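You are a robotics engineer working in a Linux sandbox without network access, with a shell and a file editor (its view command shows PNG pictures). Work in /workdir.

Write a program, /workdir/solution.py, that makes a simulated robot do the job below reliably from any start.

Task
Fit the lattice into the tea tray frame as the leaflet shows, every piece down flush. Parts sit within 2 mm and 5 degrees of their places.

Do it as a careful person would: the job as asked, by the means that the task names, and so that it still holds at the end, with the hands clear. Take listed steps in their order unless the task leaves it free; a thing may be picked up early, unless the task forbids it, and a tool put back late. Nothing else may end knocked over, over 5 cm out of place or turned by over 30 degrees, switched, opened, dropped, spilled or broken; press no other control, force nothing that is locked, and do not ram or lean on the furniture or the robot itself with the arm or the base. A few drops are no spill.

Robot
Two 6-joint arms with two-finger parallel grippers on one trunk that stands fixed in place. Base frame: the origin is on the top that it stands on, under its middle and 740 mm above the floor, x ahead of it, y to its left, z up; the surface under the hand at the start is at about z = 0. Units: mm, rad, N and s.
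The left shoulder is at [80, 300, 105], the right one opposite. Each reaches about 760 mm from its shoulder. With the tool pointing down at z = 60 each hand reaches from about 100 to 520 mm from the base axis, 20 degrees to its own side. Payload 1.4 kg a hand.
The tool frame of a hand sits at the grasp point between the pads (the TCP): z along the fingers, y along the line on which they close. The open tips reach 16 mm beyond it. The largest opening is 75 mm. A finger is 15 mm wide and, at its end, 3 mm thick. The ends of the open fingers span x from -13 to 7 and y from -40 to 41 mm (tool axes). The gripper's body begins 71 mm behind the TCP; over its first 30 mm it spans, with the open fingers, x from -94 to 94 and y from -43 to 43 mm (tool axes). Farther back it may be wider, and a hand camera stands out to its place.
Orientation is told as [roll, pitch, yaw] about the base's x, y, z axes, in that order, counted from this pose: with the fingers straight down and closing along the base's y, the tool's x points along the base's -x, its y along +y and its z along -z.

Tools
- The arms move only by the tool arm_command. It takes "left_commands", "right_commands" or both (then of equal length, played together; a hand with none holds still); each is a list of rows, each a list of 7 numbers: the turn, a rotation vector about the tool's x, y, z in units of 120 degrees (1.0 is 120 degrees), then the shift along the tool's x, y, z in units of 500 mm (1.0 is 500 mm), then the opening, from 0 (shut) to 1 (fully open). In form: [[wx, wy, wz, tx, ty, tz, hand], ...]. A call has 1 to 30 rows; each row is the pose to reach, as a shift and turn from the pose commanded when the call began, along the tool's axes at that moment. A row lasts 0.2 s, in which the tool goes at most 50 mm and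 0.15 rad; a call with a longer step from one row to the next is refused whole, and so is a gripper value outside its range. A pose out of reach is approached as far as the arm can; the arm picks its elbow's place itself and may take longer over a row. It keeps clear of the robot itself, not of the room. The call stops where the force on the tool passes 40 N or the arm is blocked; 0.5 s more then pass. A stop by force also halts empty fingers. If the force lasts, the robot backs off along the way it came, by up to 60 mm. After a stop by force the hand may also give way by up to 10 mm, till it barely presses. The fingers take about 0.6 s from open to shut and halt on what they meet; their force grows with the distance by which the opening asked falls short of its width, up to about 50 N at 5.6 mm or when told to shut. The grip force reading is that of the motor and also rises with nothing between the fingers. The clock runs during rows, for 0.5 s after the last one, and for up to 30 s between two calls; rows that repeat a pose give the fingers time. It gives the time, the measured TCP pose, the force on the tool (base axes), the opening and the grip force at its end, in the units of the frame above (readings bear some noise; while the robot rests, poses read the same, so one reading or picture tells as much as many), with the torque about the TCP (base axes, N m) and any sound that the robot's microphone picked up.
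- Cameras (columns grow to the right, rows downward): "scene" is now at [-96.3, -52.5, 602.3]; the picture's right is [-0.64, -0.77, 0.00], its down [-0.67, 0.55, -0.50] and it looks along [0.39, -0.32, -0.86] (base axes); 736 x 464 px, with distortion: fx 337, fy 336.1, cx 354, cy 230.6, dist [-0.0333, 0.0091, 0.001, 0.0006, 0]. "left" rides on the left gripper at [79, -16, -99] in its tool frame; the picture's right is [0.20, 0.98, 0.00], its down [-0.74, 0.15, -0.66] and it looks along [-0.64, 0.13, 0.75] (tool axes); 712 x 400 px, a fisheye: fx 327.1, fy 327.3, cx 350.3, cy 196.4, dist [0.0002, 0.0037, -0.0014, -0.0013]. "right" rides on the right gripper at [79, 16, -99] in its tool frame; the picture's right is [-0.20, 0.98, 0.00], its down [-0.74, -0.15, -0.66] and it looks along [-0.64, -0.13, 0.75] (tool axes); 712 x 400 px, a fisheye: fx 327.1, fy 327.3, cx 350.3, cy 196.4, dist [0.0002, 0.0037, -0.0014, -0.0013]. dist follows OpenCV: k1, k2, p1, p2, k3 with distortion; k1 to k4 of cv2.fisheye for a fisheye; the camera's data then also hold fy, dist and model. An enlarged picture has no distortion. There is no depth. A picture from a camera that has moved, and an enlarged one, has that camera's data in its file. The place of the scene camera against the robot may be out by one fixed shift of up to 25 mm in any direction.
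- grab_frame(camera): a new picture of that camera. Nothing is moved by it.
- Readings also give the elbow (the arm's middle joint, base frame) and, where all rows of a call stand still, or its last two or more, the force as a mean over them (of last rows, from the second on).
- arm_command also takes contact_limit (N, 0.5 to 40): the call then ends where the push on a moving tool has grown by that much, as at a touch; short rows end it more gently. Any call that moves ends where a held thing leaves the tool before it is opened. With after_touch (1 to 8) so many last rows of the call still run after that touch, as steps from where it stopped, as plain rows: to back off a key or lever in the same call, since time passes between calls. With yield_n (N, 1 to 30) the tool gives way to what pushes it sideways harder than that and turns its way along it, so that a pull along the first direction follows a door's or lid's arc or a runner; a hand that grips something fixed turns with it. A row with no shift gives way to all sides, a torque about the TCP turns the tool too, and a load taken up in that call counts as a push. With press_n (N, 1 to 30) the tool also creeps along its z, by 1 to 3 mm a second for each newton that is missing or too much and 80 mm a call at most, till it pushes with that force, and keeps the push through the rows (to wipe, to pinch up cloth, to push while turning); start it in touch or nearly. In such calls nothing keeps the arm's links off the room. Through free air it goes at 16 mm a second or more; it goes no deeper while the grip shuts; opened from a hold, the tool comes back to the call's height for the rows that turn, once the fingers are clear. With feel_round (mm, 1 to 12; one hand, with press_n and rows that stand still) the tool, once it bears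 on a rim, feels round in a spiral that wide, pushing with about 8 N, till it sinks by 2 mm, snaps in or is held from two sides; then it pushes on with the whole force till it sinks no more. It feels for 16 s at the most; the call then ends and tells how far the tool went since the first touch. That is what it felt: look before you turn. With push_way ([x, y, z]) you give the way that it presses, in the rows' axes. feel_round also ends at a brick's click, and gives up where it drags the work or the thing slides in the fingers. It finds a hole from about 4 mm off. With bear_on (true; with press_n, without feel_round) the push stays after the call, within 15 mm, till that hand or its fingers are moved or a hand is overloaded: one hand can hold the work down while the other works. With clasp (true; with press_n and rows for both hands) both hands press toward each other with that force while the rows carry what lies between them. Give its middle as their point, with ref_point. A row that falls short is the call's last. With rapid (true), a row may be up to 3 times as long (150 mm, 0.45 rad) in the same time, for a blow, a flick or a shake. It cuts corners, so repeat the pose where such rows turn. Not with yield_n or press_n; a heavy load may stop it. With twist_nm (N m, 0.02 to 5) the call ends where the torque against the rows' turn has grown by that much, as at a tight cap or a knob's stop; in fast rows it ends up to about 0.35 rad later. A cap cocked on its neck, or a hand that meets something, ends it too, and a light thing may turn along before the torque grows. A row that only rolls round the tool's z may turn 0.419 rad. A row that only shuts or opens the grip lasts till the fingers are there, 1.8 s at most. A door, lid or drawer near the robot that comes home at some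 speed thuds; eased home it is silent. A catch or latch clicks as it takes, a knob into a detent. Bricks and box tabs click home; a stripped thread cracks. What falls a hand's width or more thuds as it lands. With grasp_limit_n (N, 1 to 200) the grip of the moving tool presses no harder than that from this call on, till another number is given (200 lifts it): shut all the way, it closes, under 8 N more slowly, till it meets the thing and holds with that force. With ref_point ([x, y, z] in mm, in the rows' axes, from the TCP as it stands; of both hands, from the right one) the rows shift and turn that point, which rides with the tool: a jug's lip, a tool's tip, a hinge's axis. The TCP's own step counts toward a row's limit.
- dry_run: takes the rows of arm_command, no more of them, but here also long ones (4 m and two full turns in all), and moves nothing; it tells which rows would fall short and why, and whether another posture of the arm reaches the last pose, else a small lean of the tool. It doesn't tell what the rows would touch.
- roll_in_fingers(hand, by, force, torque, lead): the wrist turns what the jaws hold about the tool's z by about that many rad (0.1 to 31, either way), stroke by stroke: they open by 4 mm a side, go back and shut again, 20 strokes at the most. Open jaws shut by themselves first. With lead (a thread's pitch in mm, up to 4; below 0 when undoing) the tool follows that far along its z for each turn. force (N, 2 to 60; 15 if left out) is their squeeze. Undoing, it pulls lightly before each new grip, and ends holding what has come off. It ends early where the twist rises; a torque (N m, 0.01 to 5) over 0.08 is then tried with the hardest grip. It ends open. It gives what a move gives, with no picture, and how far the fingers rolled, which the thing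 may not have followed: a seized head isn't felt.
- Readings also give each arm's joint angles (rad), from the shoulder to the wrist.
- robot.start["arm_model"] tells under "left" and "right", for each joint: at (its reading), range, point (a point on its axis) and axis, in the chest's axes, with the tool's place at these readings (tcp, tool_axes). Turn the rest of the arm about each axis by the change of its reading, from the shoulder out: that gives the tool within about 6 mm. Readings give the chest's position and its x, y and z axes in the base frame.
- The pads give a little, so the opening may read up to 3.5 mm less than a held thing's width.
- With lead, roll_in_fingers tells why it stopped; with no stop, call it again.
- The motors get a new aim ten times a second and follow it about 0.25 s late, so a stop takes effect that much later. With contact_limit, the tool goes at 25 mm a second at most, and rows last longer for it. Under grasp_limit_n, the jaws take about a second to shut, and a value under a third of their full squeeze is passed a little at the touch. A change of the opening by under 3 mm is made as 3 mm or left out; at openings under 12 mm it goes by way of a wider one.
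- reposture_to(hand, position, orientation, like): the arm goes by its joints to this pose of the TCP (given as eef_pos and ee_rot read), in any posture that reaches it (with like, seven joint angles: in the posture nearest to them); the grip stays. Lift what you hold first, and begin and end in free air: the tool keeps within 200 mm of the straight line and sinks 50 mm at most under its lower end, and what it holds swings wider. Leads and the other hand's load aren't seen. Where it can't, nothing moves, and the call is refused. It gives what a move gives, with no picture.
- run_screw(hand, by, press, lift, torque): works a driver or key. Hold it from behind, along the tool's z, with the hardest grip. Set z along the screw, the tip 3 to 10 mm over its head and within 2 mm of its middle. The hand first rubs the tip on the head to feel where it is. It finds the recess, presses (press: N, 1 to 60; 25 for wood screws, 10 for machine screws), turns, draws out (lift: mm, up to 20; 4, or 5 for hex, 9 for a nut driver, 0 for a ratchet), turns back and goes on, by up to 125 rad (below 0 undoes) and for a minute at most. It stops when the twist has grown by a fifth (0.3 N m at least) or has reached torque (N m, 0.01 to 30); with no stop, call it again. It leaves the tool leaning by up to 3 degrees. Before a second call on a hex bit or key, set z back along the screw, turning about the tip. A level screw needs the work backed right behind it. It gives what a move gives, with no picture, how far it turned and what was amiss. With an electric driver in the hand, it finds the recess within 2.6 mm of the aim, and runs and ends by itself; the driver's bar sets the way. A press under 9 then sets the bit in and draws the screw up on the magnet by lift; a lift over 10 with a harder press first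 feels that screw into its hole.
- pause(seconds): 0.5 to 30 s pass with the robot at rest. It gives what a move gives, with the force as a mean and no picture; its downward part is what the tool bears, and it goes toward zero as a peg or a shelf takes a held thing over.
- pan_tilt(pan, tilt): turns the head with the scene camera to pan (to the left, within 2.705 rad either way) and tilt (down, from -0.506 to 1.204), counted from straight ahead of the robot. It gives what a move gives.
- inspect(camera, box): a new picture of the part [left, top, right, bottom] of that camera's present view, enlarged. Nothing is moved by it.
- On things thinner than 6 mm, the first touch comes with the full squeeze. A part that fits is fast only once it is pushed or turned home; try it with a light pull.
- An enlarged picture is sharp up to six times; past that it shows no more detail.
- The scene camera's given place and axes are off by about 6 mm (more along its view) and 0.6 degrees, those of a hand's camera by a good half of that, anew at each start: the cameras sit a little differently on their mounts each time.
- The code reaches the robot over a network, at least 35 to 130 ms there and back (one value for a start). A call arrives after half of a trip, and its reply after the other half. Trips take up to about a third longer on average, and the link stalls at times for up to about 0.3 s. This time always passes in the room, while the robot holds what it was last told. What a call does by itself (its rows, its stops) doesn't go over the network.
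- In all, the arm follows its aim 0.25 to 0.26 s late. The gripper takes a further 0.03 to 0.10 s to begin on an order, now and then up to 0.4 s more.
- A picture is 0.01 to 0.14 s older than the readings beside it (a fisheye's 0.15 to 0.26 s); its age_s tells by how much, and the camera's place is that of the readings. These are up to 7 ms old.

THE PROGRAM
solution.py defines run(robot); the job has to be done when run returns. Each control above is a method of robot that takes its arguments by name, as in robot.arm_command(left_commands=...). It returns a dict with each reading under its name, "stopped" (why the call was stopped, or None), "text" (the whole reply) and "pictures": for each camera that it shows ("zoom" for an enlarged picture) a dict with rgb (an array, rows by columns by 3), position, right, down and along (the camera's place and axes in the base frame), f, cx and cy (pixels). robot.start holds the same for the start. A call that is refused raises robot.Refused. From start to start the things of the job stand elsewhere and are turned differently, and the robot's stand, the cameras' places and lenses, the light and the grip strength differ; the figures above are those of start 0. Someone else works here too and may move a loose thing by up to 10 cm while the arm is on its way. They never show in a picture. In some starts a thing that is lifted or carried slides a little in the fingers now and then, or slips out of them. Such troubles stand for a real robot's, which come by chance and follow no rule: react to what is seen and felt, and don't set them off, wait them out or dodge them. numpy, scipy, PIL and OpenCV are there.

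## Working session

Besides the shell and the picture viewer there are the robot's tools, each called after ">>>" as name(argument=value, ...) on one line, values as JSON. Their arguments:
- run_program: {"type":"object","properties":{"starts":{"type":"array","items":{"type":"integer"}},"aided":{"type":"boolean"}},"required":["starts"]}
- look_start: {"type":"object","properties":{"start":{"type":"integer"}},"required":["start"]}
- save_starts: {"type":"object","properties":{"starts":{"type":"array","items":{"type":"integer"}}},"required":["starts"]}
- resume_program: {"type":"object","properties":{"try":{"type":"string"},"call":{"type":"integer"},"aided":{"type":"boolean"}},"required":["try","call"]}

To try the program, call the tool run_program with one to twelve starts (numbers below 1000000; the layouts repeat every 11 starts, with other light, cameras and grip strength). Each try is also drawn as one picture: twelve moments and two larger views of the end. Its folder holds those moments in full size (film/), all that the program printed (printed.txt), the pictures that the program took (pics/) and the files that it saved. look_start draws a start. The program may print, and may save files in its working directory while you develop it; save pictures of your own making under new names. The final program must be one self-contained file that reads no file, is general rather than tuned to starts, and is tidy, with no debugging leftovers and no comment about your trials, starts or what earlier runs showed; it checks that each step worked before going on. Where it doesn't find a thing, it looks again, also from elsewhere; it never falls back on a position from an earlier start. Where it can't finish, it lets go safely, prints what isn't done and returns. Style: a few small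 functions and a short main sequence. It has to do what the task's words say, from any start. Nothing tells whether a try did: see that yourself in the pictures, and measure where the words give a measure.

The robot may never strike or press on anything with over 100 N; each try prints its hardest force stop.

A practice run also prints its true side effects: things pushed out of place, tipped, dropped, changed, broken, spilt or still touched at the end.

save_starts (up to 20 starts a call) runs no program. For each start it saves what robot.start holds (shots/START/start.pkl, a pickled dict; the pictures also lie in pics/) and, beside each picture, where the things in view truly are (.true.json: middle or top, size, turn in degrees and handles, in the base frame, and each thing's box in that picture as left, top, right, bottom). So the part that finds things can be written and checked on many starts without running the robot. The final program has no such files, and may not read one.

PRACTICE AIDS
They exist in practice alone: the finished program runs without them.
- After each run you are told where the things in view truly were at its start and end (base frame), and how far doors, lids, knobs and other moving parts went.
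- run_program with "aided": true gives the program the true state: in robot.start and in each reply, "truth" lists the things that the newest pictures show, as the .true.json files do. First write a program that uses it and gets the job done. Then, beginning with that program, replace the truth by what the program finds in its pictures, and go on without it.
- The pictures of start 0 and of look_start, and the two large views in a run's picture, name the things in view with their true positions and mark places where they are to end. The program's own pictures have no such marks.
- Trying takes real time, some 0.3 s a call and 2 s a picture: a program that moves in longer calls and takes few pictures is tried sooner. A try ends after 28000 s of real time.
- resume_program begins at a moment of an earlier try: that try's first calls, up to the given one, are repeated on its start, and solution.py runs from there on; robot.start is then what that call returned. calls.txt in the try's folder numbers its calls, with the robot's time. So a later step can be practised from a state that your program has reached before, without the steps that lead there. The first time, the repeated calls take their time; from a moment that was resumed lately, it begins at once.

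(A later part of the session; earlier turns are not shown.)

View /workdir/pics/m1.png

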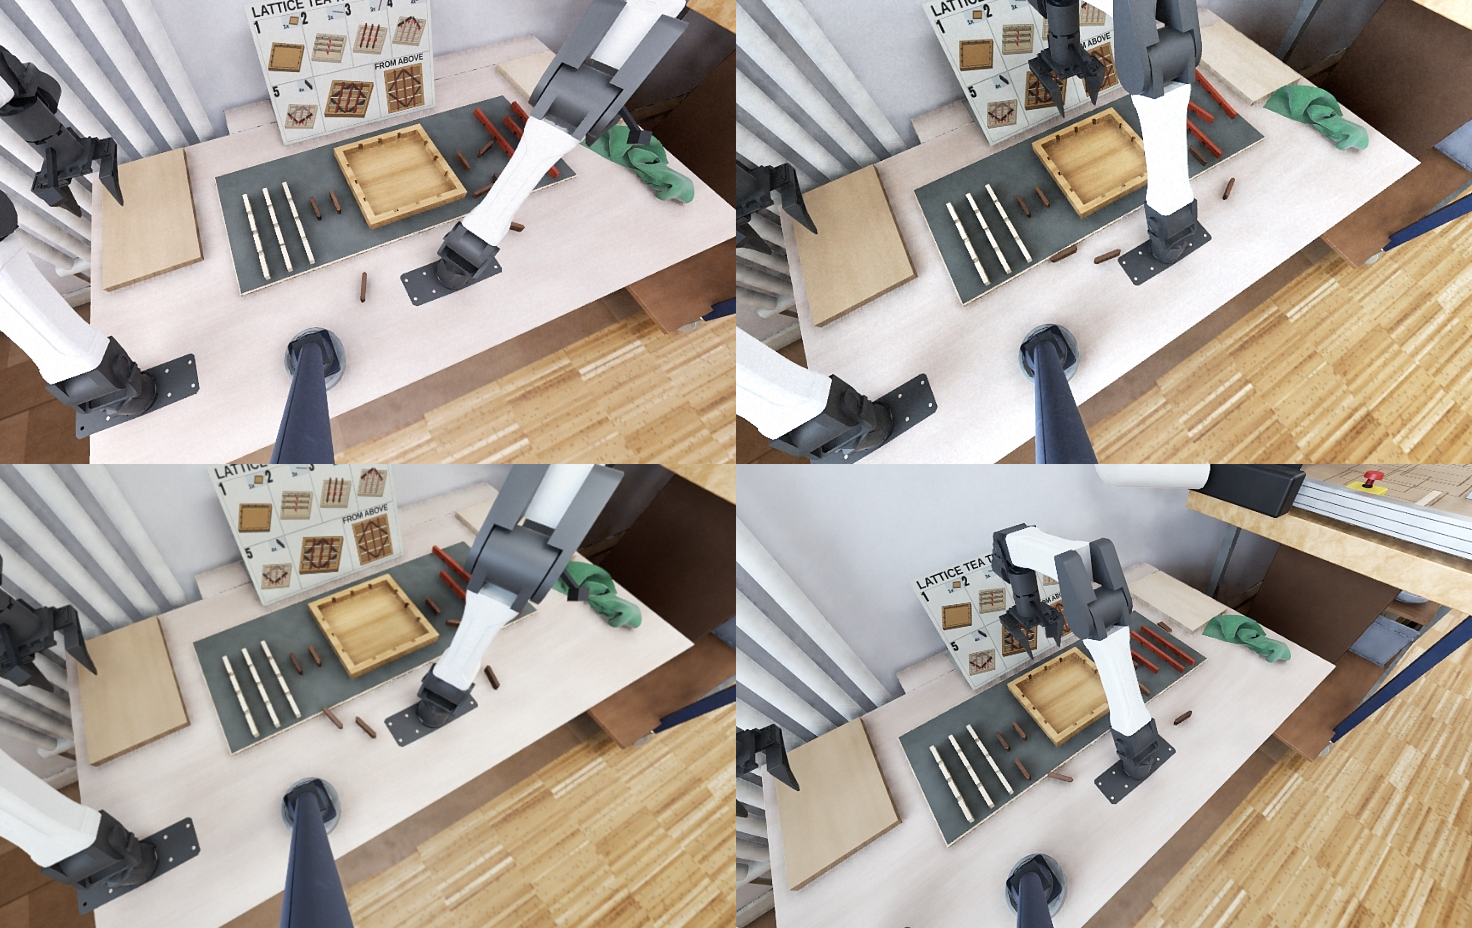

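View /workdir/pics/m2.png

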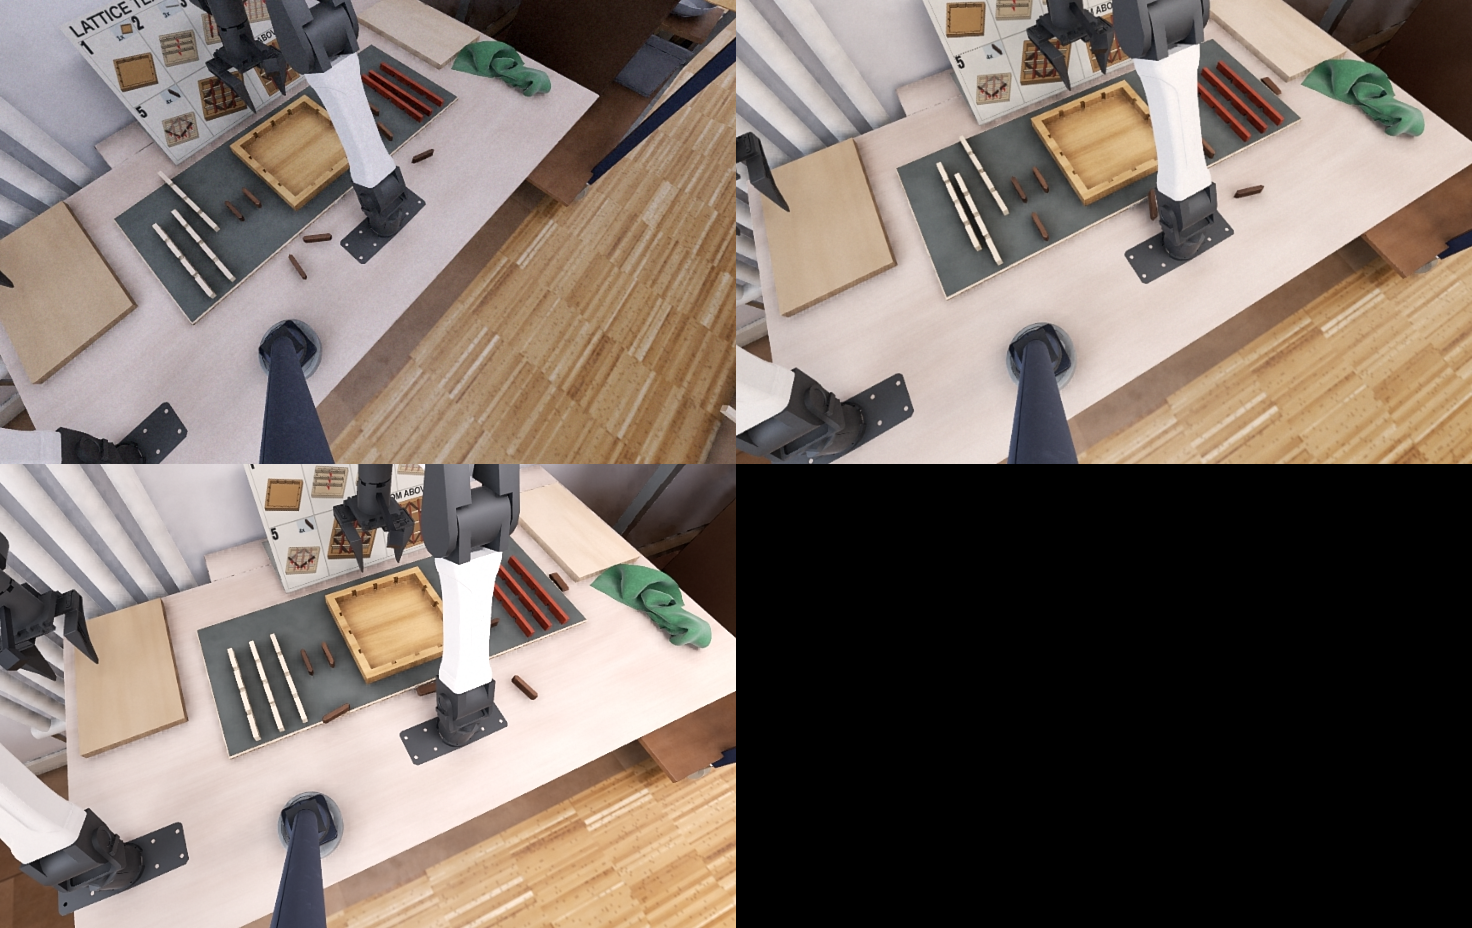

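```bash
cd /workdir; cat > solution.py <<'E'
import numpy as np, os, sys
def run(robot):
    print(os.getcwd(), os.listdir('.'), sys.version, os.path.exists('/workdir/shots'))
    print([m for m in dir(robot) if not m.startswith('_')])
    r=robot.pan_tilt(pan=-0.5,tilt=0.65)
    print(r['text'], r['pictures'].keys())
    r=robot.grab_frame(camera='scene')
    print(r['text'])
    p=r['pictures']['scene']
    def proj(X):
        d=np.array(X)-p['position']
        return p['cx']+p['f']*d@p['right']/(d@p['along']), p['cy']+p['f']*d@p['down']/(d@p['along'])
    u,v=proj([560,-300,130])
    print(u,v)
    r=robot.inspect(camera='scene',box=[u-110,v-90,u+110,v+90])
    print(r['text'], {k:(v if k!='rgb' else v.shape) for k,v in r['pictures']['zoom'].items()})
    for du,dv in [(-50,-30),(50,-30),(-50,40),(50,40)]:
        robot.inspect(camera='scene',box=[u+du-61,v+dv-39,u+du+61,v+dv+39])
    u,v=proj([320,-300,20])
    robot.inspect(camera='scene',box=[u-90,v-60,u+90,v+60])
    u,v=proj([300,-50,20])
    robot.inspect(camera='scene',box=[u-90,v-60,u+90,v+60])
    print(r.get('truth'))
E
```

```text
(no output)
```

>>> run_program(starts=[0], aided=true)

```text
start 0: the program ran to its end; ended at 2 s after 9 calls; force stops 0; side effects: none; picture: runs/003_start0/film.png
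truly, at the start (base frame, mm): tea tray frame middle [320.0, -300.0, 21.0], turned -90.0 degrees; maple lattice strip middle [353.0, 44.0, 18.0], turned -180.0 degrees; maple lattice strip middle [280.0, -5.0, 18.0], turned 0.0 degrees; maple lattice strip middle [280.0, -50.0, 18.0], turned 0.0 degrees; padauk lattice strip middle [280.0, -550.0, 18.0], turned 0.0 degrees; padauk lattice strip middle [280.0, -595.0, 18.0], turned 0.0 degrees; padauk lattice strip middle [382.0, -628.0, 18.0], turned 176.0 degrees; walnut diagonal middle [84.0, -121.0, 9.0], turned -121.0 degrees; walnut diagonal middle [142.0, -377.0, 9.0], turned 45.0 degrees; walnut diagonal middle [144.0, -503.0, 14.0], turned -172.0 degrees; walnut diagonal middle [205.0, -460.0, 18.0], turned 0.0 degrees; walnut diagonal middle [295.0, -95.0, 18.0], turned 0.0 degrees; walnut diagonal middle [295.0, -140.0, 18.0], turned 0.0 degrees; walnut diagonal middle [295.0, -505.0, 18.0], turned 0.0 degrees; walnut diagonal middle [333.0, -672.0, 18.0], turned -151.0 degrees; mdf backing board middle [430.0, 250.0, 9.0], turned -90.0 degrees
truly, at the end (base frame, mm): tea tray frame middle [320.0, -300.0, 21.0], turned -90.0 degrees; maple lattice strip middle [353.0, 44.0, 18.0], turned -180.0 degrees; maple lattice strip middle [280.0, -5.0, 18.0], turned 0.0 degrees; maple lattice strip middle [280.0, -50.0, 18.0], turned 0.0 degrees; padauk lattice strip middle [280.0, -550.0, 18.0], turned 0.0 degrees; padauk lattice strip middle [280.0, -595.0, 18.0], turned 0.0 degrees; padauk lattice strip middle [382.0, -628.0, 18.0], turned 176.0 degrees; walnut diagonal middle [142.0, -377.0, 9.0], turned 45.0 degrees; walnut diagonal middle [144.0, -503.0, 14.0], turned -172.0 degrees; walnut diagonal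 middle [205.0, -460.0, 18.0], turned 0.0 degrees; walnut diagonal middle [295.0, -95.0, 18.0], turned 0.0 degrees; walnut diagonal middle [295.0, -140.0, 18.0], turned 0.0 degrees; walnut diagonal middle [295.0, -505.0, 18.0], turned 0.0 degrees; walnut diagonal middle [333.0, -672.0, 18.0], turned -151.0 degrees; mdf backing board middle [430.0, 250.0, 9.0], turned -90.0 degrees; buffing cloth middle [128.0, -859.0, 20.0], its own corners [[16.0, -883.0, 1.0], [123.0, -880.0, 1.0], [251.0, -781.0, 1.0], [109.0, -914.0, 22.0]], 20% lying open
'cx': 450.9, 'cy': 224.9, 'age_s': 0.087, 'rgb': (461, 736, 3)}
[{'name': 'tea tray frame', 'centre': [320.0, -300.0, 21.0], 'size': [227.0, 227.0, 23.0], 'yaw': -90.0, 'tilt': 0, 'foot_top_z': [9.0, 32.0]}, {'name': 'maple lattice strip', 'centre': [353.0, 44.0, 18.0], 'size': [206.0, 9.0, 18.0], 'yaw': -180.0, 'tilt': 0, 'foot_top_z': [9.0, 27.0]}, {'name': 'maple lattice strip', 'centre': [280.0, -5.0, 18.0], 'size': [206.0, 9.0, 18.0], 'yaw': 0.0, 'tilt': 0, 'foot_top_z': [9.0, 27.0]}, {'name': 'maple lattice strip', 'centre': [280.0, -50.0, 18.0], 'size': [206.0, 9.0, 18.0], 'yaw': 0.0, 'tilt': 0, 'foot_top_z': [9.0, 27.0]}, {'name': 'padauk lattice strip', 'centre': [280.0, -550.0, 18.0], 'size': [206.0, 9.0, 18.0], 'yaw': 0.0, 'tilt': 0, 'foot_top_z': [9.0, 27.0]}, {'name': 'padauk lattice strip', 'centre': [280.0, -595.0, 18.0], 'size': [206.0, 9.0, 18.0], 'yaw': 0.0, 'tilt': 0, 'foot_top_z': [9.0, 27.0]}, {'name': 'padauk lattice strip', 'centre': [382.0, -628.0, 18.0], 'size': [206.0, 9.0, 18.0], 'yaw': 176.0, 'tilt': 0, 'foot_top_z': [9.0, 27.0]}, {'name': 'walnut diagonal', 'centre': [142.0, -377.0, 9.0], 'size': [58.0, 9.0, 18.0], 'yaw': 45.0, 'tilt': 129, 'foot_top_z': [-1.0, 18.0]}, {'name': 'walnut diagonal', 'centre':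 [144.0, -503.0, 14.0], 'size': [58.0, 9.0, 18.0], 'yaw': -172.0, 'tilt': 11, 'foot_top_z': [0.0, 28.0]}, {'name': 'walnut diagonal', 'centre': [205.0, -460.0, 18.0], 'size': [58.0, 9.0, 18.0], 'yaw': 0.0, 'tilt': 0, 'foot_top_z': [9.0, 27.0]}, {'name': 'walnut diagonal', 'centre': [295.0, -95.0, 18.0], 'size': [58.0, 9.0, 18.0], 'yaw': 0.0, 'tilt': 0, 'foot_top_z': [9.0, 27.0]}, {'name': 'walnut diagonal', 'centre': [295.0, -140.0, 18.0], 'size': [58.0, 9.0, 18.0], 'yaw': 0.0, 'tilt': 0, 'foot_top_z': [9.0, 27.0]}, {'name': 'walnut diagonal', 'centre': [295.0, -505.0, 18.0], 'size': [58.0, 9.0, 18.0], 'yaw': 0.0, 'tilt': 0, 'foot_top_z': [9.0, 27.0]}, {'name': 'walnut diagonal', 'centre': [333.0, -672.0, 18.0], 'size': [58.0, 9.0, 18.0], 'yaw': -151.0, 'tilt': 0, 'foot_top_z': [9.0, 27.0]}, {'name': 'mdf backing board', 'centre': [430.0, 250.0, 9.0], 'size': [190.0, 320.0, 18.0], 'yaw': -90.0, 'tilt': 0, 'foot_top_z': [0.0, 18.0]}, {'name': 'buffing cloth', 'centre': [128.0, -859.0, 20.0], 'corners': [[251.0, -781.0, 1.0], [10.0, -873.0, 25.0], [16.0, -883.0, 1.0], [269.0, -846.0, 13.0]], 'top_z': 68.0, 'own_corners': [[16.0, -883.0, 1.0], [123.0, -880.0, 1.0], [251.0, -781.0, 1.0], [109.0, -914.0, 22.0]], 'lies_open': 0.2}]
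```

```bash
cd /workdir; ls -R runs/003_start0 | head -60; cut -c1-400 runs/003_start0/printed.txt | head -30; cat runs/003_start0/calls.txt
```

```text
runs/003_start0:
calls.txt
film
film.png
pics
printed.txt
solution.py

runs/003_start0/film:
00_0s.png
01_0s.png
02_0s.png
03_1s.png
04_1s.png
05_1s.png
06_1s.png
07_1s.png
08_1s.png
09_2s.png
10_2s.png
11_2s.png

runs/003_start0/pics:
000_left.json
000_left.png
000_right.json
000_right.png
000_scene.json
000_scene.png
002_scene.json
002_scene.png
003_zoom.json
003_zoom.png
004_zoom.json
004_zoom.png
005_zoom.json
005_zoom.png
006_zoom.json
006_zoom.png
007_zoom.json
007_zoom.png
008_zoom.json
008_zoom.png
009_zoom.json
009_zoom.png
/workdir/runs/003_start0 ['.link', 'solution.py', 'printed.txt', 'pics'] 3.13.15 (main, Aug  5 2026, 12:25:43) [GCC 15.3.0] True
['Refused', 'start']
t: 1.3
left_eef_pos: [397.0, 296.7, 113.7]
left_ee_rot: [-0.003, 0.025, -0.002]
left_force: [0.4, 0.3, 0.4]
left_torque: [-0.02, -0.05, -0.03]
left_grip_width: 75.0
left_finger_force: 0.0
left_joint angles: [0.007, 0.45, 0.0, 1.321, 1.395, 1.567, 0.005]
left_elbow: [194.8, 299.1, 342.9]
right_eef_pos: [187.5, -628.0, 120.0]
right_ee_rot: [-0.012, 0.002, -0.003]
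right_force: [-0.2, -0.3, 0.6]
right_torque: [0.03, 0.01, 0.01]
right_grip_width: 75.0
right_finger_force: 0.0
right_joint angles: [-1.086, 0.37, 0.0, 1.405, 1.356, 1.578, -1.082]
right_elbow: [114.1, -402.0, 351.0]
chest position: [-0.0, 0.0, 105.0]
chest axes: [[1.0, 0.0, 0.0], [0.0, 1.0, 0.0], [0.0, 0.0, 1.0]]
head pan, tilt: [-0.497, 0.649] dict_keys([])
taken
321.7469805622892 232.75483814936675
2.53 times; it has an f, cx and cy of its own {'position': array([-62.1, -53.2, 640.9]), 'right': array([-0.4775, -0.8786,  0.    ]), 'down': array([-0.5311,  0.2886, -0.7966]), 'along': array([ 0.7   , -0.3804, -0.6045]), 'f': 853.0, 'cx': 450.9, 'cy': 224.9, 'age_s': 0.087, 'rgb': (461, 736, 3)}
[{'name': 'tea tray frame', 'centre': [320.0, -300.0, 21.0], 'size': [227.0, 227.0, 23.0], 'yaw': -90.0, 'tilt': 0, 'foot_top_z': [9.0, 32.0]}, {'name': 'maple lattice strip', 'centre': [353.0, 44.0, 18.0], 'size': [206.0, 9.0, 18.0], 'yaw': -180.0, 'tilt': 0, 'foot_top_z': [9.0, 27.0]}, {'name': 'maple lattice strip', 'centre': [280.0, -5.0, 18.0], 'size': [206.0, 9.0, 18.0], 'yaw': 0.0, 'tilt': 
1 1.3 s pan_tilt
2 1.3 s grab_frame
3 1.4 s inspect
4 1.4 s inspect
5 1.5 s inspect
6 1.6 s inspect
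7 1.6 s inspect
8 1.7 s inspect
9 1.8 s inspect
```

View /workdir/runs/003_start0/pics/003_zoom.png

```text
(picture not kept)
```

```bash
cd /workdir; python3 -c "
import cv2,numpy as np
a=[cv2.imread(f'runs/003_start0/pics/00{i}_zoom.png') for i in (4,5,6,7)]
print([x.shape for x in a])
cv2.imwrite('pics/m0.png',np.vstack([np.hstack(a[:2]),np.hstack(a[2:])]))
a=[cv2.imread(f'runs/003_start0/pics/00{i}_zoom.png') for i in (8,9)]
cv2.imwrite('pics/m1.png',np.hstack(a[:2]))
"
```

```text
[(461, 736, 3), (461, 736, 3), (461, 736, 3), (461, 736, 3)]
```

View /workdir/pics/m0.png

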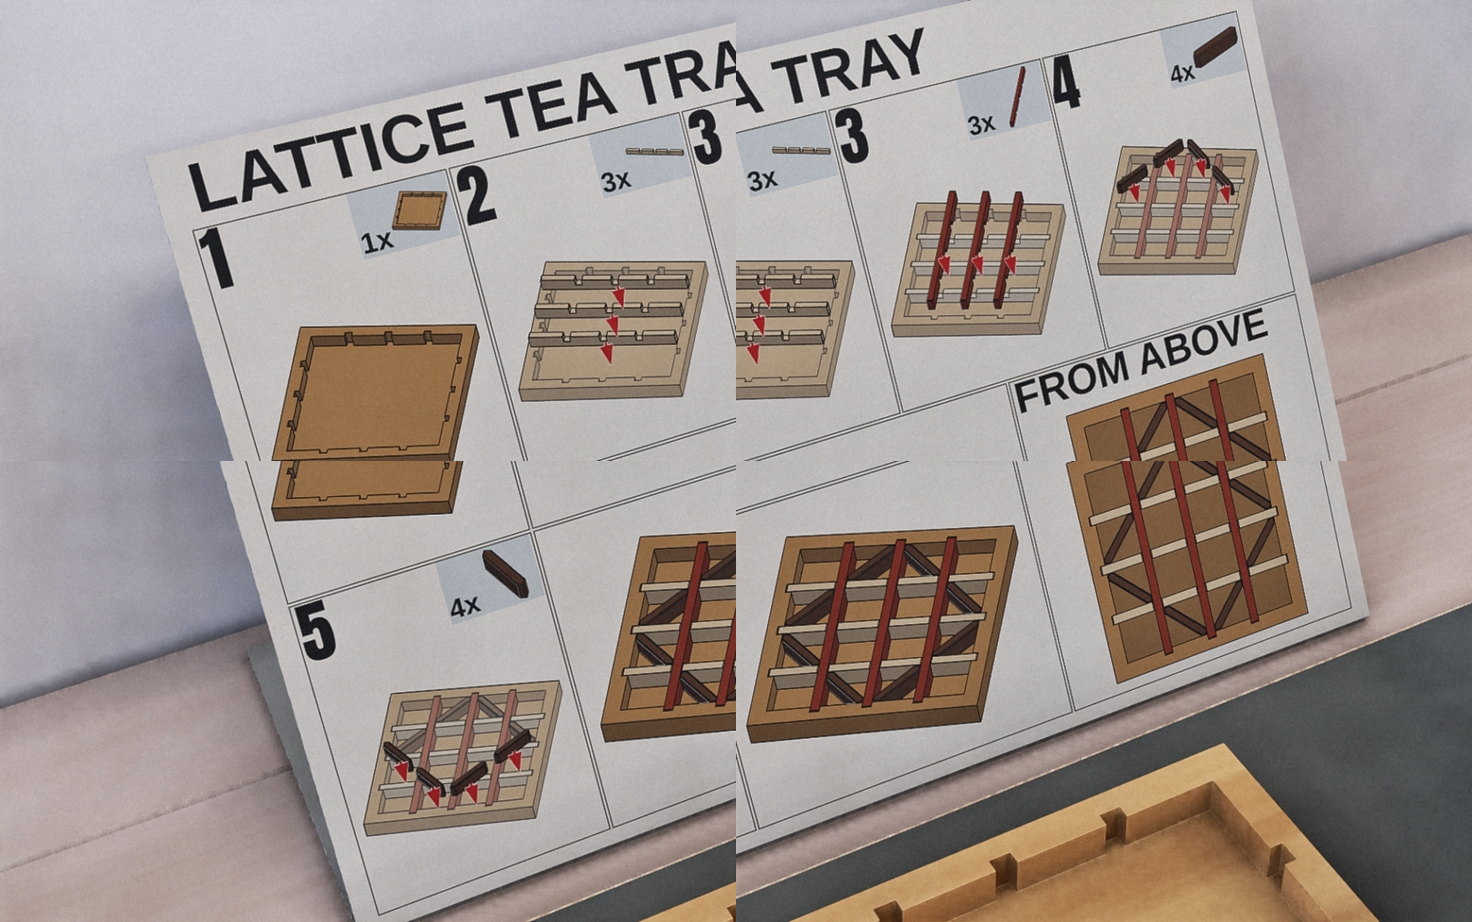

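View /workdir/pics/m1.png

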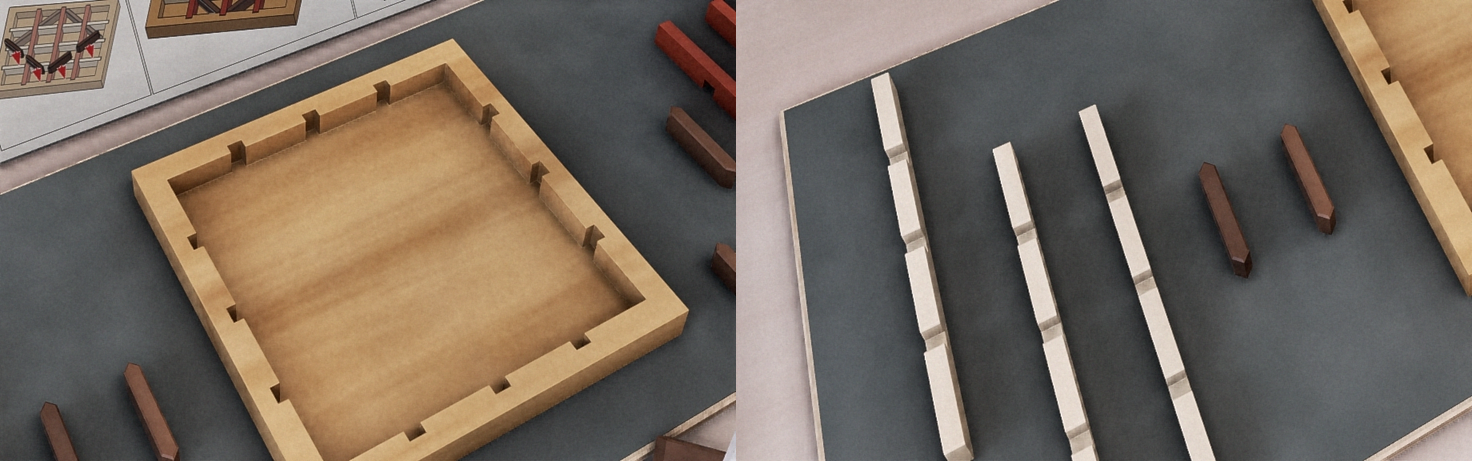

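```bash
mkdir -p /workdir/dev; cd /workdir
cat > dev/base.py <<'E'
import numpy as np, pickle
from scipy.spatial.transform import Rotation as Rot
R0=np.diag([-1.,1,-1])
def rpy(r,p,y): return Rot.from_euler('xyz',[r,p,y]).as_matrix()@R0
class Arm:
    def __init__(s,robot,side='right'):
        s.robot=robot; s.side=side; s.r=robot.start; s.grip=s.r[side+'_grip_width']/75; s.log=[]
    @property
    def p(s): return np.array(s.r[s.side+'_eef_pos'],float)
    @property
    def R(s): return rpy(*s.r[s.side+'_ee_rot'])
    def rows(s,rows,**k):
        s.r=s.robot.arm_command(**{s.side+'_commands':[list(map(float,x)) for x in rows]},**k)
        s.log.append(('cmd',rows,k,{a:b for a,b in s.r.items() if a!='pictures'}))
        return s.r
    def step(s,dp,dw=(0,0,0),grip=None,v=40,w=0.12,hold=0,**k):
        if grip is not None: s.grip=grip
        dp=s.R.T@np.array(dp,float); dw=s.R.T@np.array(dw,float)
        n=int(max(1,np.ceil(np.linalg.norm(dp)/v),np.ceil(np.linalg.norm(dw)/w)))
        rows=[[*(dw*f/(2*np.pi/3)),*(dp*f/500),s.grip] for f in list(np.arange(1,n+1)/n)+[1]*hold]
        return s.rows(rows,**k)
    def goto(s,p,R,**k):
        return s.step(np.array(p)-s.p,Rot.from_matrix(R@s.R.T).as_rotvec(),**k)
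    def pic(s,cam=None):
        r=s.robot.grab_frame(camera=cam or s.side); s.log.append(('pic',r)); return r['pictures'][cam or s.side]
    def zoom(s,box,cam=None):
        r=s.robot.inspect(camera=cam or s.side,box=box); s.log.append(('zoom',r)); return r['pictures']['zoom']
    def show(s,tag=''):
        r=s.r;a=s.side
        print(tag,r['t'],r[a+'_eef_pos'],r[a+'_ee_rot'],'F',r[a+'_force'],'T',r[a+'_torque'],'w',r[a+'_grip_width'],r[a+'_finger_force'],r['stopped'] or '')
    def save(s): pickle.dump(s.log,open('log.pkl','wb'))
E
cat > solution.py <<'E'
import sys,time; sys.path.insert(0,'/workdir/dev')
from base import *
def run(robot):
    a=Arm(robot); t0=time.time()
    a.goto(a.p+[0,0,60],a.R); a.show()
    print(a.r['text'],a.r['pictures'].keys(),a.r.keys())
    for p,y,pt in [([290,-300,160],0,0),([290,-300,200],0,0.3),([290,-300,100],0,0),([320,-300,60],0,0),([320,-300,100],0.78,0),([320,-300,100],1.57,0),([320,-300,100],-0.78,0),([320,-300,100],-1.57,0),([270,-300,60],-1.57,0),([250,-150,160],0,0),([250,-450,160],0,0),([370,-350,60],0.78,0)]:
        for i in range(3):
            a.goto(p,rpy(0,pt,y)); a.show(str(p))
        a.pic(); print(time.time()-t0)
        if p[2]==100 and y==0:
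            a.zoom([256,100,456,212])
            a.zoom([156,0,556,224])
    a.goto([320,-300,80],rpy(0,0,0),grip=9/75,hold=3);a.show(); a.pic()
    a.zoom([256,100,456,212])
    for ax in range(3):
      for sg in (1,-1):
        for i in range(8):
            d=np.zeros(3); d[ax]=sg*1.0
            a.step(d); a.show(str(d))
    print(time.time()-t0)
    a.save()
E
```

```text
(no output)
```

>>> run_program(starts=[1])

```text
start 1: the program ran to its end; ended at 88 s after 102 calls; force stops 0; side effects: none; picture: runs/004_start1/film.png
truly, at the start (base frame, mm): tea tray frame middle [320.0, -300.0, 21.0], turned -90.0 degrees; maple lattice strip middle [280.0, 40.0, 18.0], turned 0.0 degrees; maple lattice strip middle [280.0, -5.0, 18.0], turned 0.0 degrees; maple lattice strip middle [280.0, -50.0, 18.0], turned 0.0 degrees; padauk lattice strip middle [280.0, -550.0, 18.0], turned 0.0 degrees; padauk lattice strip middle [365.0, -590.0, 18.0], turned -9.0 degrees; padauk lattice strip middle [280.0, -640.0, 18.0], turned 0.0 degrees; walnut diagonal middle [145.0, -93.0, 14.0], turned -30.0 degrees; walnut diagonal middle [151.0, -178.0, 15.0], turned -161.0 degrees; walnut diagonal middle [259.0, -503.0, 18.0], turned 23.0 degrees; walnut diagonal middle [166.0, -503.0, 18.0], turned 8.0 degrees; walnut diagonal middle [295.0, -95.0, 18.0], turned 0.0 degrees; walnut diagonal middle [295.0, -140.0, 18.0], turned 0.0 degrees; walnut diagonal middle [353.0, -714.0, 10.0], turned -122.0 degrees; walnut diagonal middle [295.0, -460.0, 18.0], turned 0.0 degrees; mdf backing board middle [430.0, 250.0, 9.0], turned -90.0 degrees
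truly, at the end (base frame, mm): tea tray frame middle [320.0, -300.0, 21.0], turned -90.0 degrees; maple lattice strip middle [280.0, 40.0, 18.0], turned 0.0 degrees; maple lattice strip middle [280.0, -5.0, 18.0], turned 0.0 degrees; maple lattice strip middle [280.0, -50.0, 18.0], turned 0.0 degrees; padauk lattice strip middle [280.0, -550.0, 18.0], turned 0.0 degrees; padauk lattice strip middle [365.0, -590.0, 18.0], turned -9.0 degrees; padauk lattice strip middle [280.0, -640.0, 18.0], turned 0.0 degrees; walnut diagonal middle [145.0, -93.0, 14.0], turned -30.0 degrees; walnut diagonal middle [151.0, -178.0, 15.0], turned -161.0 degrees; walnut diagonal middle [259.0, -503.0, 18.0], turned 23.0 degrees; walnut diagonal middle [166.0, -503.0, 18.0], turned 8.0 degrees; walnut diagonal middle [295.0, -95.0, 18.0], turned 0.0 degrees; walnut diagonal middle [295.0, -140.0, 18.0], turned 0.0 degrees; walnut diagonal middle [353.0, -714.0, 10.0], turned -122.0 degrees; walnut diagonal middle [295.0, -460.0, 18.0], turned 0.0 degrees; lattice tray job board middle [320.0, -300.0, 5.0], turned -90.0 degrees
2, 0.003, 0.009] F [-0.2, 0.2, 0.1] T [0.02, 0.01, -0.06] w 9.2 0.1 
[ 0. -1.  0.] 71.5 [318.2, -295.5, 81.0] [-0.002, 0.003, 0.009] F [0.9, 0.8, -0.4] T [0.0, 0.04, -0.05] w 9.2 0.1 
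[ 0. -1.  0.] 72.3 [318.5, -296.3, 81.1] [-0.002, 0.005, 0.009] F [-4.0, 0.4, -1.8] T [-0.05, 0.0, -0.01] w 9.2 0.0 
[ 0. -1.  0.] 73.1 [318.3, -297.5, 81.1] [-0.002, 0.003, 0.009] F [-0.4, 0.4, 0.7] T [0.0, 0.01, -0.03] w 9.2 0.1 
[ 0. -1.  0.] 73.9 [318.2, -298.1, 81.2] [-0.002, 0.005, 0.009] F [0.7, 0.9, -0.3] T [-0.04, 0.01, -0.05] w 9.2 0.0 
[ 0. -1.  0.] 74.7 [318.5, -299.7, 81.0] [-0.002, 0.003, 0.009] F [0.7, 0.1, -0.7] T [0.01, -0.01, -0.04] w 9.2 0.0 
[0. 0. 1.] 75.5 [318.5, -300.3, 81.2] [-0.002, 0.005, 0.009] F [-1.5, 0.5, -1.1] T [0.01, 0.0, -0.02] w 9.2 0.0 
[0. 0. 1.] 76.3 [317.8, -300.3, 81.4] [-0.002, 0.007, 0.009] F [-1.8, 0.0, -1.2] T [0.03, -0.01, -0.06] w 9.2 0.0 
[0. 0. 1.] 77.2 [318.5, -300.4, 83.2] [-0.002, 0.006, 0.009] F [-0.6, 0.5, -1.0] T [-0.01, -0.05, 0.0] w 9.2 0.0 
[0. 0. 1.] 78.0 [318.2, -300.2, 83.3] [-0.002, 0.006, 0.009] F [-0.1, 0.4, -0.8] T [0.01, -0.03, -0.01] w 9.2 0.0 
[0. 0. 1.] 78.8 [317.7, -300.3, 84.1] [-0.002, 0.007, 0.009] F [0.1, -0.2, -0.8] T [-0.01, 0.03, 0.02] w 9.2 0.1 
[0. 0. 1.] 79.6 [317.9, -300.4, 85.1] [-0.002, 0.007, 0.009] F [0.1, 1.2, -1.9] T [0.01, -0.04, -0.01] w 9.2 0.1 
[0. 0. 1.] 80.4 [318.3, -300.4, 86.5] [-0.002, 0.005, 0.009] F [-1.4, 1.0, -0.1] T [-0.01, -0.03, 0.0] w 9.2 0.0 
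[0. 0. 1.] 81.2 [318.5, -299.2, 88.3] [-0.002, 0.005, 0.012] F [-1.1, -0.8, -3.8] T [0.01, -0.1, 0.05] w 9.2 0.0 
[ 0.  0. -1.] 82.0 [318.4, -300.2, 87.9] [-0.002, 0.004, 0.009] F [-0.8, 0.2, -0.4] T [0.03, -0.02, -0.01] w 9.2 0.0 
[ 0.  0. -1.] 82.9 [318.6, -299.9, 87.7] [-0.002, 0.004, 0.011] F [-0.1, -0.1, 0.3] T [0.0, -0.03, 0.0] w 9.2 0.0 
[ 0.  0. -1.] 83.7 [319.2, -300.5, 86.8] [-0.002, 0.002, 0.009] F [0.8, -1.1, -0.6] T [0.0, -0.01, -0.01] w 9.2 0.0 
[ 0.  0. -1.] 84.5 [319.2, -300.3, 86.7] [-0.002, 0.002, 0.011] F [1.7, 0.8, 0.1] T [0.0, 0.02, 0.0] w 9.2 0.0 
[ 0.  0. -1.] 85.3 [319.0, -300.3, 85.5] [-0.002, 0.002, 0.011] F [0.2, -0.4, 1.1] T [-0.01, 0.01, -0.03] w 9.2 0.0 
[ 0.  0. -1.] 86.1 [319.1, -300.2, 84.5] [-0.002, 0.0, 0.01] F [-0.1, -0.9, 0.0] T [0.0, 0.04, 0.0] w 9.2 0.0 
[ 0.  0. -1.] 86.9 [319.1, -300.3, 83.8] [-0.002, 0.0, 0.01] F [0.0, -0.3, 1.3] T [-0.03, 0.04, 0.02] w 9.2 0.1 
[ 0.  0. -1.] 87.7 [319.3, -300.2, 82.8] [-0.002, -0.002, 0.01] F [0.2, 0.0, 0.4] T [-0.01, 0.03, -0.01] w 9.2 0.1 
37.81746172904968
```

```bash
cd /workdir; cut -c1-130 runs/004_start1/printed.txt | sed -n '2,3p;17,100p' | sed 's/ T \[.*//' ; ls runs/004_start1/pics | grep png | tr '\n' ' '
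```

```text
t: 0.8
left_eef_pos: [397.5, 296.4, 113.8]
right_joint angles: [0.007, 0.466, 0.0, 1.162, 1.534, 1.569, 0.01]
right_elbow: [199.0, -299.1, 341.1]
right hand out of reach, approached as far as the arm can: row 1 (row 1: joint 4 at its end (1 is at the shoulder); short by 5.0 m
right joints allow a turn about the tool's z of: [2.094, -2.094]
chest position: [-0.2, 0.0, 104.9]
chest axes: [[1.0, 0.0, 0.0], [0.0, 1.0, 0.0], [0.0, 0.0, 1.0]]
head pan, tilt: [-0.545, 1.082] dict_keys([]) dict_keys(['stopped', 'text', 't', 'left_eef_pos', 'left_ee_rot', 'left_force', 'lef
[290, -300, 160] 2.0 [290.7, -299.8, 158.6] [0.0, 0.002, 0.002] F [3.0, 0.8, 1.7]
[290, -300, 160] 2.8 [290.0, -299.9, 159.2] [0.0, 0.003, 0.002] F [1.4, 0.3, 0.5]
[290, -300, 160] 3.6 [290.1, -299.9, 160.1] [-0.002, -0.002, -0.003] F [1.4, -0.8, 1.0]
1.8891031742095947
[290, -300, 200] 4.6 [288.6, -300.6, 167.0] [-0.002, 0.049, -0.003] F [-3.0, 0.8, -1.4]
[290, -300, 200] 5.4 [288.4, -300.6, 166.7] [0.0, 0.056, -0.003] F [-1.2, 0.7, -0.5]
[290, -300, 200] 6.2 [288.4, -300.6, 166.7] [0.0, 0.056, -0.003] F [-1.3, 0.6, -1.6]
3.396512508392334
[290, -300, 100] 7.3 [290.5, -300.8, 101.4] [0.002, 0.005, -0.004] F [5.5, 1.2, 2.5]
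[290, -300, 100] 8.1 [288.9, -300.4, 99.2] [-0.002, 0.002, 0.002] F [-0.2, 0.5, -0.8]
[290, -300, 100] 8.9 [289.7, -300.1, 100.0] [-0.002, 0.0, 0.002] F [-1.4, -0.2, -0.9]
4.789551258087158
[320, -300, 60] 10.3 [320.6, -299.7, 60.7] [-0.002, -0.004, 0.002] F [-2.5, 0.6, 1.2]
[320, -300, 60] 11.1 [320.2, -299.8, 59.2] [0.0, 0.003, 0.0] F [0.8, -0.3, 0.7]
[320, -300, 60] 12.0 [319.4, -299.8, 59.7] [0.0, 0.005, 0.0] F [-1.3, 0.6, -0.8]
7.647670030593872
[320, -300, 100] 14.1 [319.7, -300.0, 98.1] [0.002, -0.002, 0.772] F [-0.6, 0.1, -1.5]
[320, -300, 100] 15.0 [319.7, -300.1, 100.3] [-0.002, -0.002, 0.775] F [-3.5, 0.4, -3.5]
[320, -300, 100] 15.8 [320.0, -299.8, 101.0] [-0.001, -0.002, 0.783] F [-1.2, -0.2, -0.6]
9.537185430526733
[320, -300, 100] 18.0 [321.9, -300.8, 99.8] [0.004, 0.0, 1.571] F [-2.6, 0.0, -0.8]
[320, -300, 100] 18.8 [319.8, -300.1, 101.1] [-0.005, -0.002, 1.571] F [0.6, 0.7, 1.3]
[320, -300, 100] 19.6 [319.5, -298.9, 99.9] [-0.003, 0.004, 1.573] F [-0.2, 0.2, -0.5]
11.438703536987305
[320, -300, 100] 24.4 [320.4, -299.6, 98.8] [0.0, 0.007, -0.773] F [3.1, 0.7, 0.2]
[320, -300, 100] 25.2 [319.5, -300.2, 100.1] [0.0, 0.0, -0.782] F [0.9, 0.6, 0.7]
[320, -300, 100] 26.0 [319.5, -300.0, 100.1] [0.0, 0.0, -0.782] F [-0.4, 0.4, -1.0]
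14.369596481323242
[320, -300, 100] 28.1 [321.2, -300.2, 100.4] [0.002, -0.003, -1.566] F [2.6, -0.8, 0.7]
[320, -300, 100] 29.0 [319.7, -299.9, 100.1] [0.0, -0.002, -1.571] F [1.0, -0.7, 0.1]
[320, -300, 100] 29.8 [319.7, -300.0, 100.1] [0.0, -0.002, -1.571] F [1.0, -0.6, 0.4]
16.45042324066162
[270, -300, 60] 30.9 [270.5, -300.9, 60.5] [0.0, 0.003, -1.573] F [3.0, 1.3, 1.9]
[270, -300, 60] 31.8 [269.4, -299.7, 59.4] [-0.005, 0.003, -1.571] F [0.5, -0.9, 0.0]
[270, -300, 60] 32.6 [269.8, -299.1, 59.8] [0.002, 0.002, -1.571] F [-0.4, -1.0, -1.0]
17.891616344451904
[250, -150, 160] 36.1 [249.3, -150.3, 160.1] [0.0, -0.005, -0.004] F [-0.9, -1.3, -1.2]
[250, -150, 160] 36.9 [250.2, -149.3, 159.8] [-0.003, -0.002, 0.0] F [-1.2, -0.7, -1.0]
[250, -150, 160] 37.7 [250.3, -149.7, 159.9] [0.002, 0.003, 0.007] F [0.1, 0.4, -0.5]
20.189400672912598
[250, -450, 160] 40.1 [248.4, -450.0, 161.1] [-0.005, 0.002, -0.003] F [-2.0, 1.7, -1.8]
[250, -450, 160] 40.9 [249.7, -450.4, 160.4] [0.0, -0.002, 0.002] F [-1.8, 0.1, -0.5]
[250, -450, 160] 41.7 [250.2, -450.1, 160.4] [-0.002, -0.002, 0.004] F [-0.5, 0.1, 0.8]
22.133060932159424
[370, -350, 60] 43.9 [369.8, -350.3, 59.0] [0.007, 0.0, 0.773] F [-6.7, 0.3, -1.7]
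[370, -350, 60] 44.7 [371.2, -349.7, 59.2] [0.001, -0.002, 0.778] F [0.3, -0.1, -0.1]
[370, -350, 60] 45.5 [371.2, -349.9, 59.2] [0.0, -0.002, 0.778] F [0.7, -0.3, 0.0]
23.775859355926514
 48.3 [319.7, -301.5, 80.7] [-0.002, 0.004, 0.009] F [1.3, 0.4, -0.1]
[1. 0. 0.] 49.3 [319.8, -301.4, 80.7] [-0.002, 0.004, 0.009] F [-0.3, 0.0, -1.5]
[1. 0. 0.] 50.1 [319.8, -301.4, 80.7] [-0.002, 0.004, 0.009] F [-1.0, -1.2, -1.0]
[1. 0. 0.] 50.9 [321.3, -301.0, 81.5] [-0.002, -0.002, 0.009] F [-1.7, -0.4, -0.7]
[1. 0. 0.] 51.7 [322.5, -301.3, 81.3] [-0.002, -0.002, 0.009] F [-2.2, 0.6, -0.9]
[1. 0. 0.] 52.6 [323.4, -301.3, 81.3] [-0.002, -0.002, 0.009] F [-1.2, 0.9, 0.4]
[1. 0. 0.] 53.4 [324.9, -301.2, 81.3] [-0.002, -0.002, 0.009] F [-1.1, 1.3, -1.4]
[1. 0. 0.] 54.2 [326.1, -301.4, 81.1] [-0.002, -0.002, 0.009] F [-1.5, 0.3, -0.9]
[1. 0. 0.] 55.0 [326.4, -301.2, 81.0] [-0.002, -0.002, 0.009] F [-2.0, -1.5, -1.6]
[-1.  0.  0.] 55.9 [326.4, -301.2, 81.0] [-0.002, -0.002, 0.009] F [-1.4, 0.0, -0.2]
[-1.  0.  0.] 56.7 [325.8, -301.0, 81.2] [-0.002, 0.0, 0.009] F [3.9, 0.7, 0.6]
[-1.  0.  0.] 57.5 [324.3, -301.3, 81.0] [-0.002, 0.003, 0.009] F [1.7, 0.5, -2.3]
[-1.  0.  0.] 58.3 [323.8, -301.2, 81.0] [-0.002, 0.001, 0.007] F [1.3, 0.1, 2.8]
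[-1.  0.  0.] 59.2 [321.6, -300.8, 80.7] [-0.002, 0.005, 0.009] F [2.2, 0.4, 0.1]
[-1.  0.  0.] 60.0 [321.2, -300.7, 81.2] [-0.002, 0.003, 0.009] F [2.5, 0.0, 0.9]
[-1.  0.  0.] 60.8 [321.2, -300.7, 81.1] [-0.002, 0.003, 0.009] F [1.9, -0.8, -0.1]
[-1.  0.  0.] 61.6 [319.7, -301.1, 81.4] [-0.002, 0.001, 0.009] F [0.9, -0.1, 0.2]
[0. 1. 0.] 62.4 [318.4, -300.3, 81.4] [-0.002, 0.003, 0.009] F [1.6, -1.2, 0.7]
[0. 1. 0.] 63.3 [318.5, -298.8, 81.0] [-0.002, 0.003, 0.01] F [0.6, -0.3, 0.6]
[0. 1. 0.] 64.1 [318.5, -298.8, 81.0] [-0.002, 0.003, 0.009] F [0.1, -0.2, 0.8]
[0. 1. 0.] 64.9 [318.4, -297.4, 81.1] [-0.002, 0.003, 0.009] F [1.0, -0.2, -0.6]
[0. 1. 0.] 65.7 [318.4, -295.9, 81.1] [-0.002, 0.003, 0.01] F [0.5, 0.5, 0.1]
[0. 1. 0.] 66.5 [318.3, -295.0, 81.2] [-0.002, 0.003, 0.01] F [3.4, -0.4, 1.5]
[0. 1. 0.] 67.3 [318.2, -293.7, 81.0] [-0.002, 0.003, 0.01] F [1.6, 0.0, 0.6]
[0. 1. 0.] 68.1 [318.2, -293.7, 81.0] [-0.002, 0.003, 0.01] F [0.2, -0.1, -0.2]
[ 0. -1.  0.] 69.0 [318.2, -293.7, 81.0] [-0.002, 0.003, 0.01] F [-0.2, -1.3, 0.7]
[ 0. -1.  0.] 69.8 [318.1, -294.0, 80.9] [-0.002, 0.003, 0.009] F [-0.8, 0.4, 0.6]
[ 0. -1.  0.] 70.6 [318.2, -294.5, 80.9] [-0.002, 0.003, 0.009] F [-0.2, 0.2, 0.1]
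[ 0. -1.  0.] 71.5 [318.2, -295.5, 81.0] [-0.002, 0.003, 0.009] F [0.9, 0.8, -0.4]
000_left.png 000_right.png 000_scene.png 005_right.png 010_right.png 014_right.png 015_zoom.png 016_zoom.png 021_right.png 025_right.png 030_right.png 035_right.png 040_right.png 044_right.png 049_right.png 054_right.png 058_right.png 061_right.png 062_zoom.png 
```

```bash
cd /workdir; cat > dev/mont.py <<'E'
import sys,cv2,numpy as np
def mont(files,cols,out,scale=1):
    a=[cv2.imread(f) if isinstance(f,str) else f for f in files]
    h=max(x.shape[0] for x in a); w=max(x.shape[1] for x in a)
    a=[cv2.copyMakeBorder(x,0,h-x.shape[0],0,w-x.shape[1],0) for x in a]
    while len(a)%cols: a.append(a[0]*0)
    m=np.vstack([np.hstack(a[i:i+cols]) for i in range(0,len(a),cols)])
    if scale!=1: m=cv2.resize(m,None,fx=scale,fy=scale,interpolation=cv2.INTER_AREA)
    cv2.imwrite(out,m)
if __name__=='__main__':
    mont(sys.argv[3:],int(sys.argv[1]),'/workdir/pics/m.png',float(sys.argv[2]))
E
cd runs/004_start1/pics; python3 ../../../dev/mont.py 2 1 005_right.png 021_right.png 030_right.png 061_right.png 016_zoom.png 062_zoom.png; cat 016_zoom.json; cat 014_right.json
```

```text
{"position": [209.9, -283.1, 200.2], "right": [0.1993, 0.9799, -0.0018], "down": [0.7394, -0.1492, 0.6565], "along": [0.6431, -0.1322, -0.7543], "f": 433.1, "cx": 341.9, "cy": 511.1, "age_s": 0.164}{"position": [209.9, -283.1, 200.2], "right": [0.1993, 0.9799, -0.0019], "down": [0.7394, -0.1492, 0.6565], "along": [0.643, -0.1322, -0.7543], "f": 327.1, "cx": 350.3, "cy": 196.4, "fy": 327.3, "dist": [0.0002, 0.0037, -0.0014, -0.0013], "model": "fisheye", "age_s": 0.157}
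```

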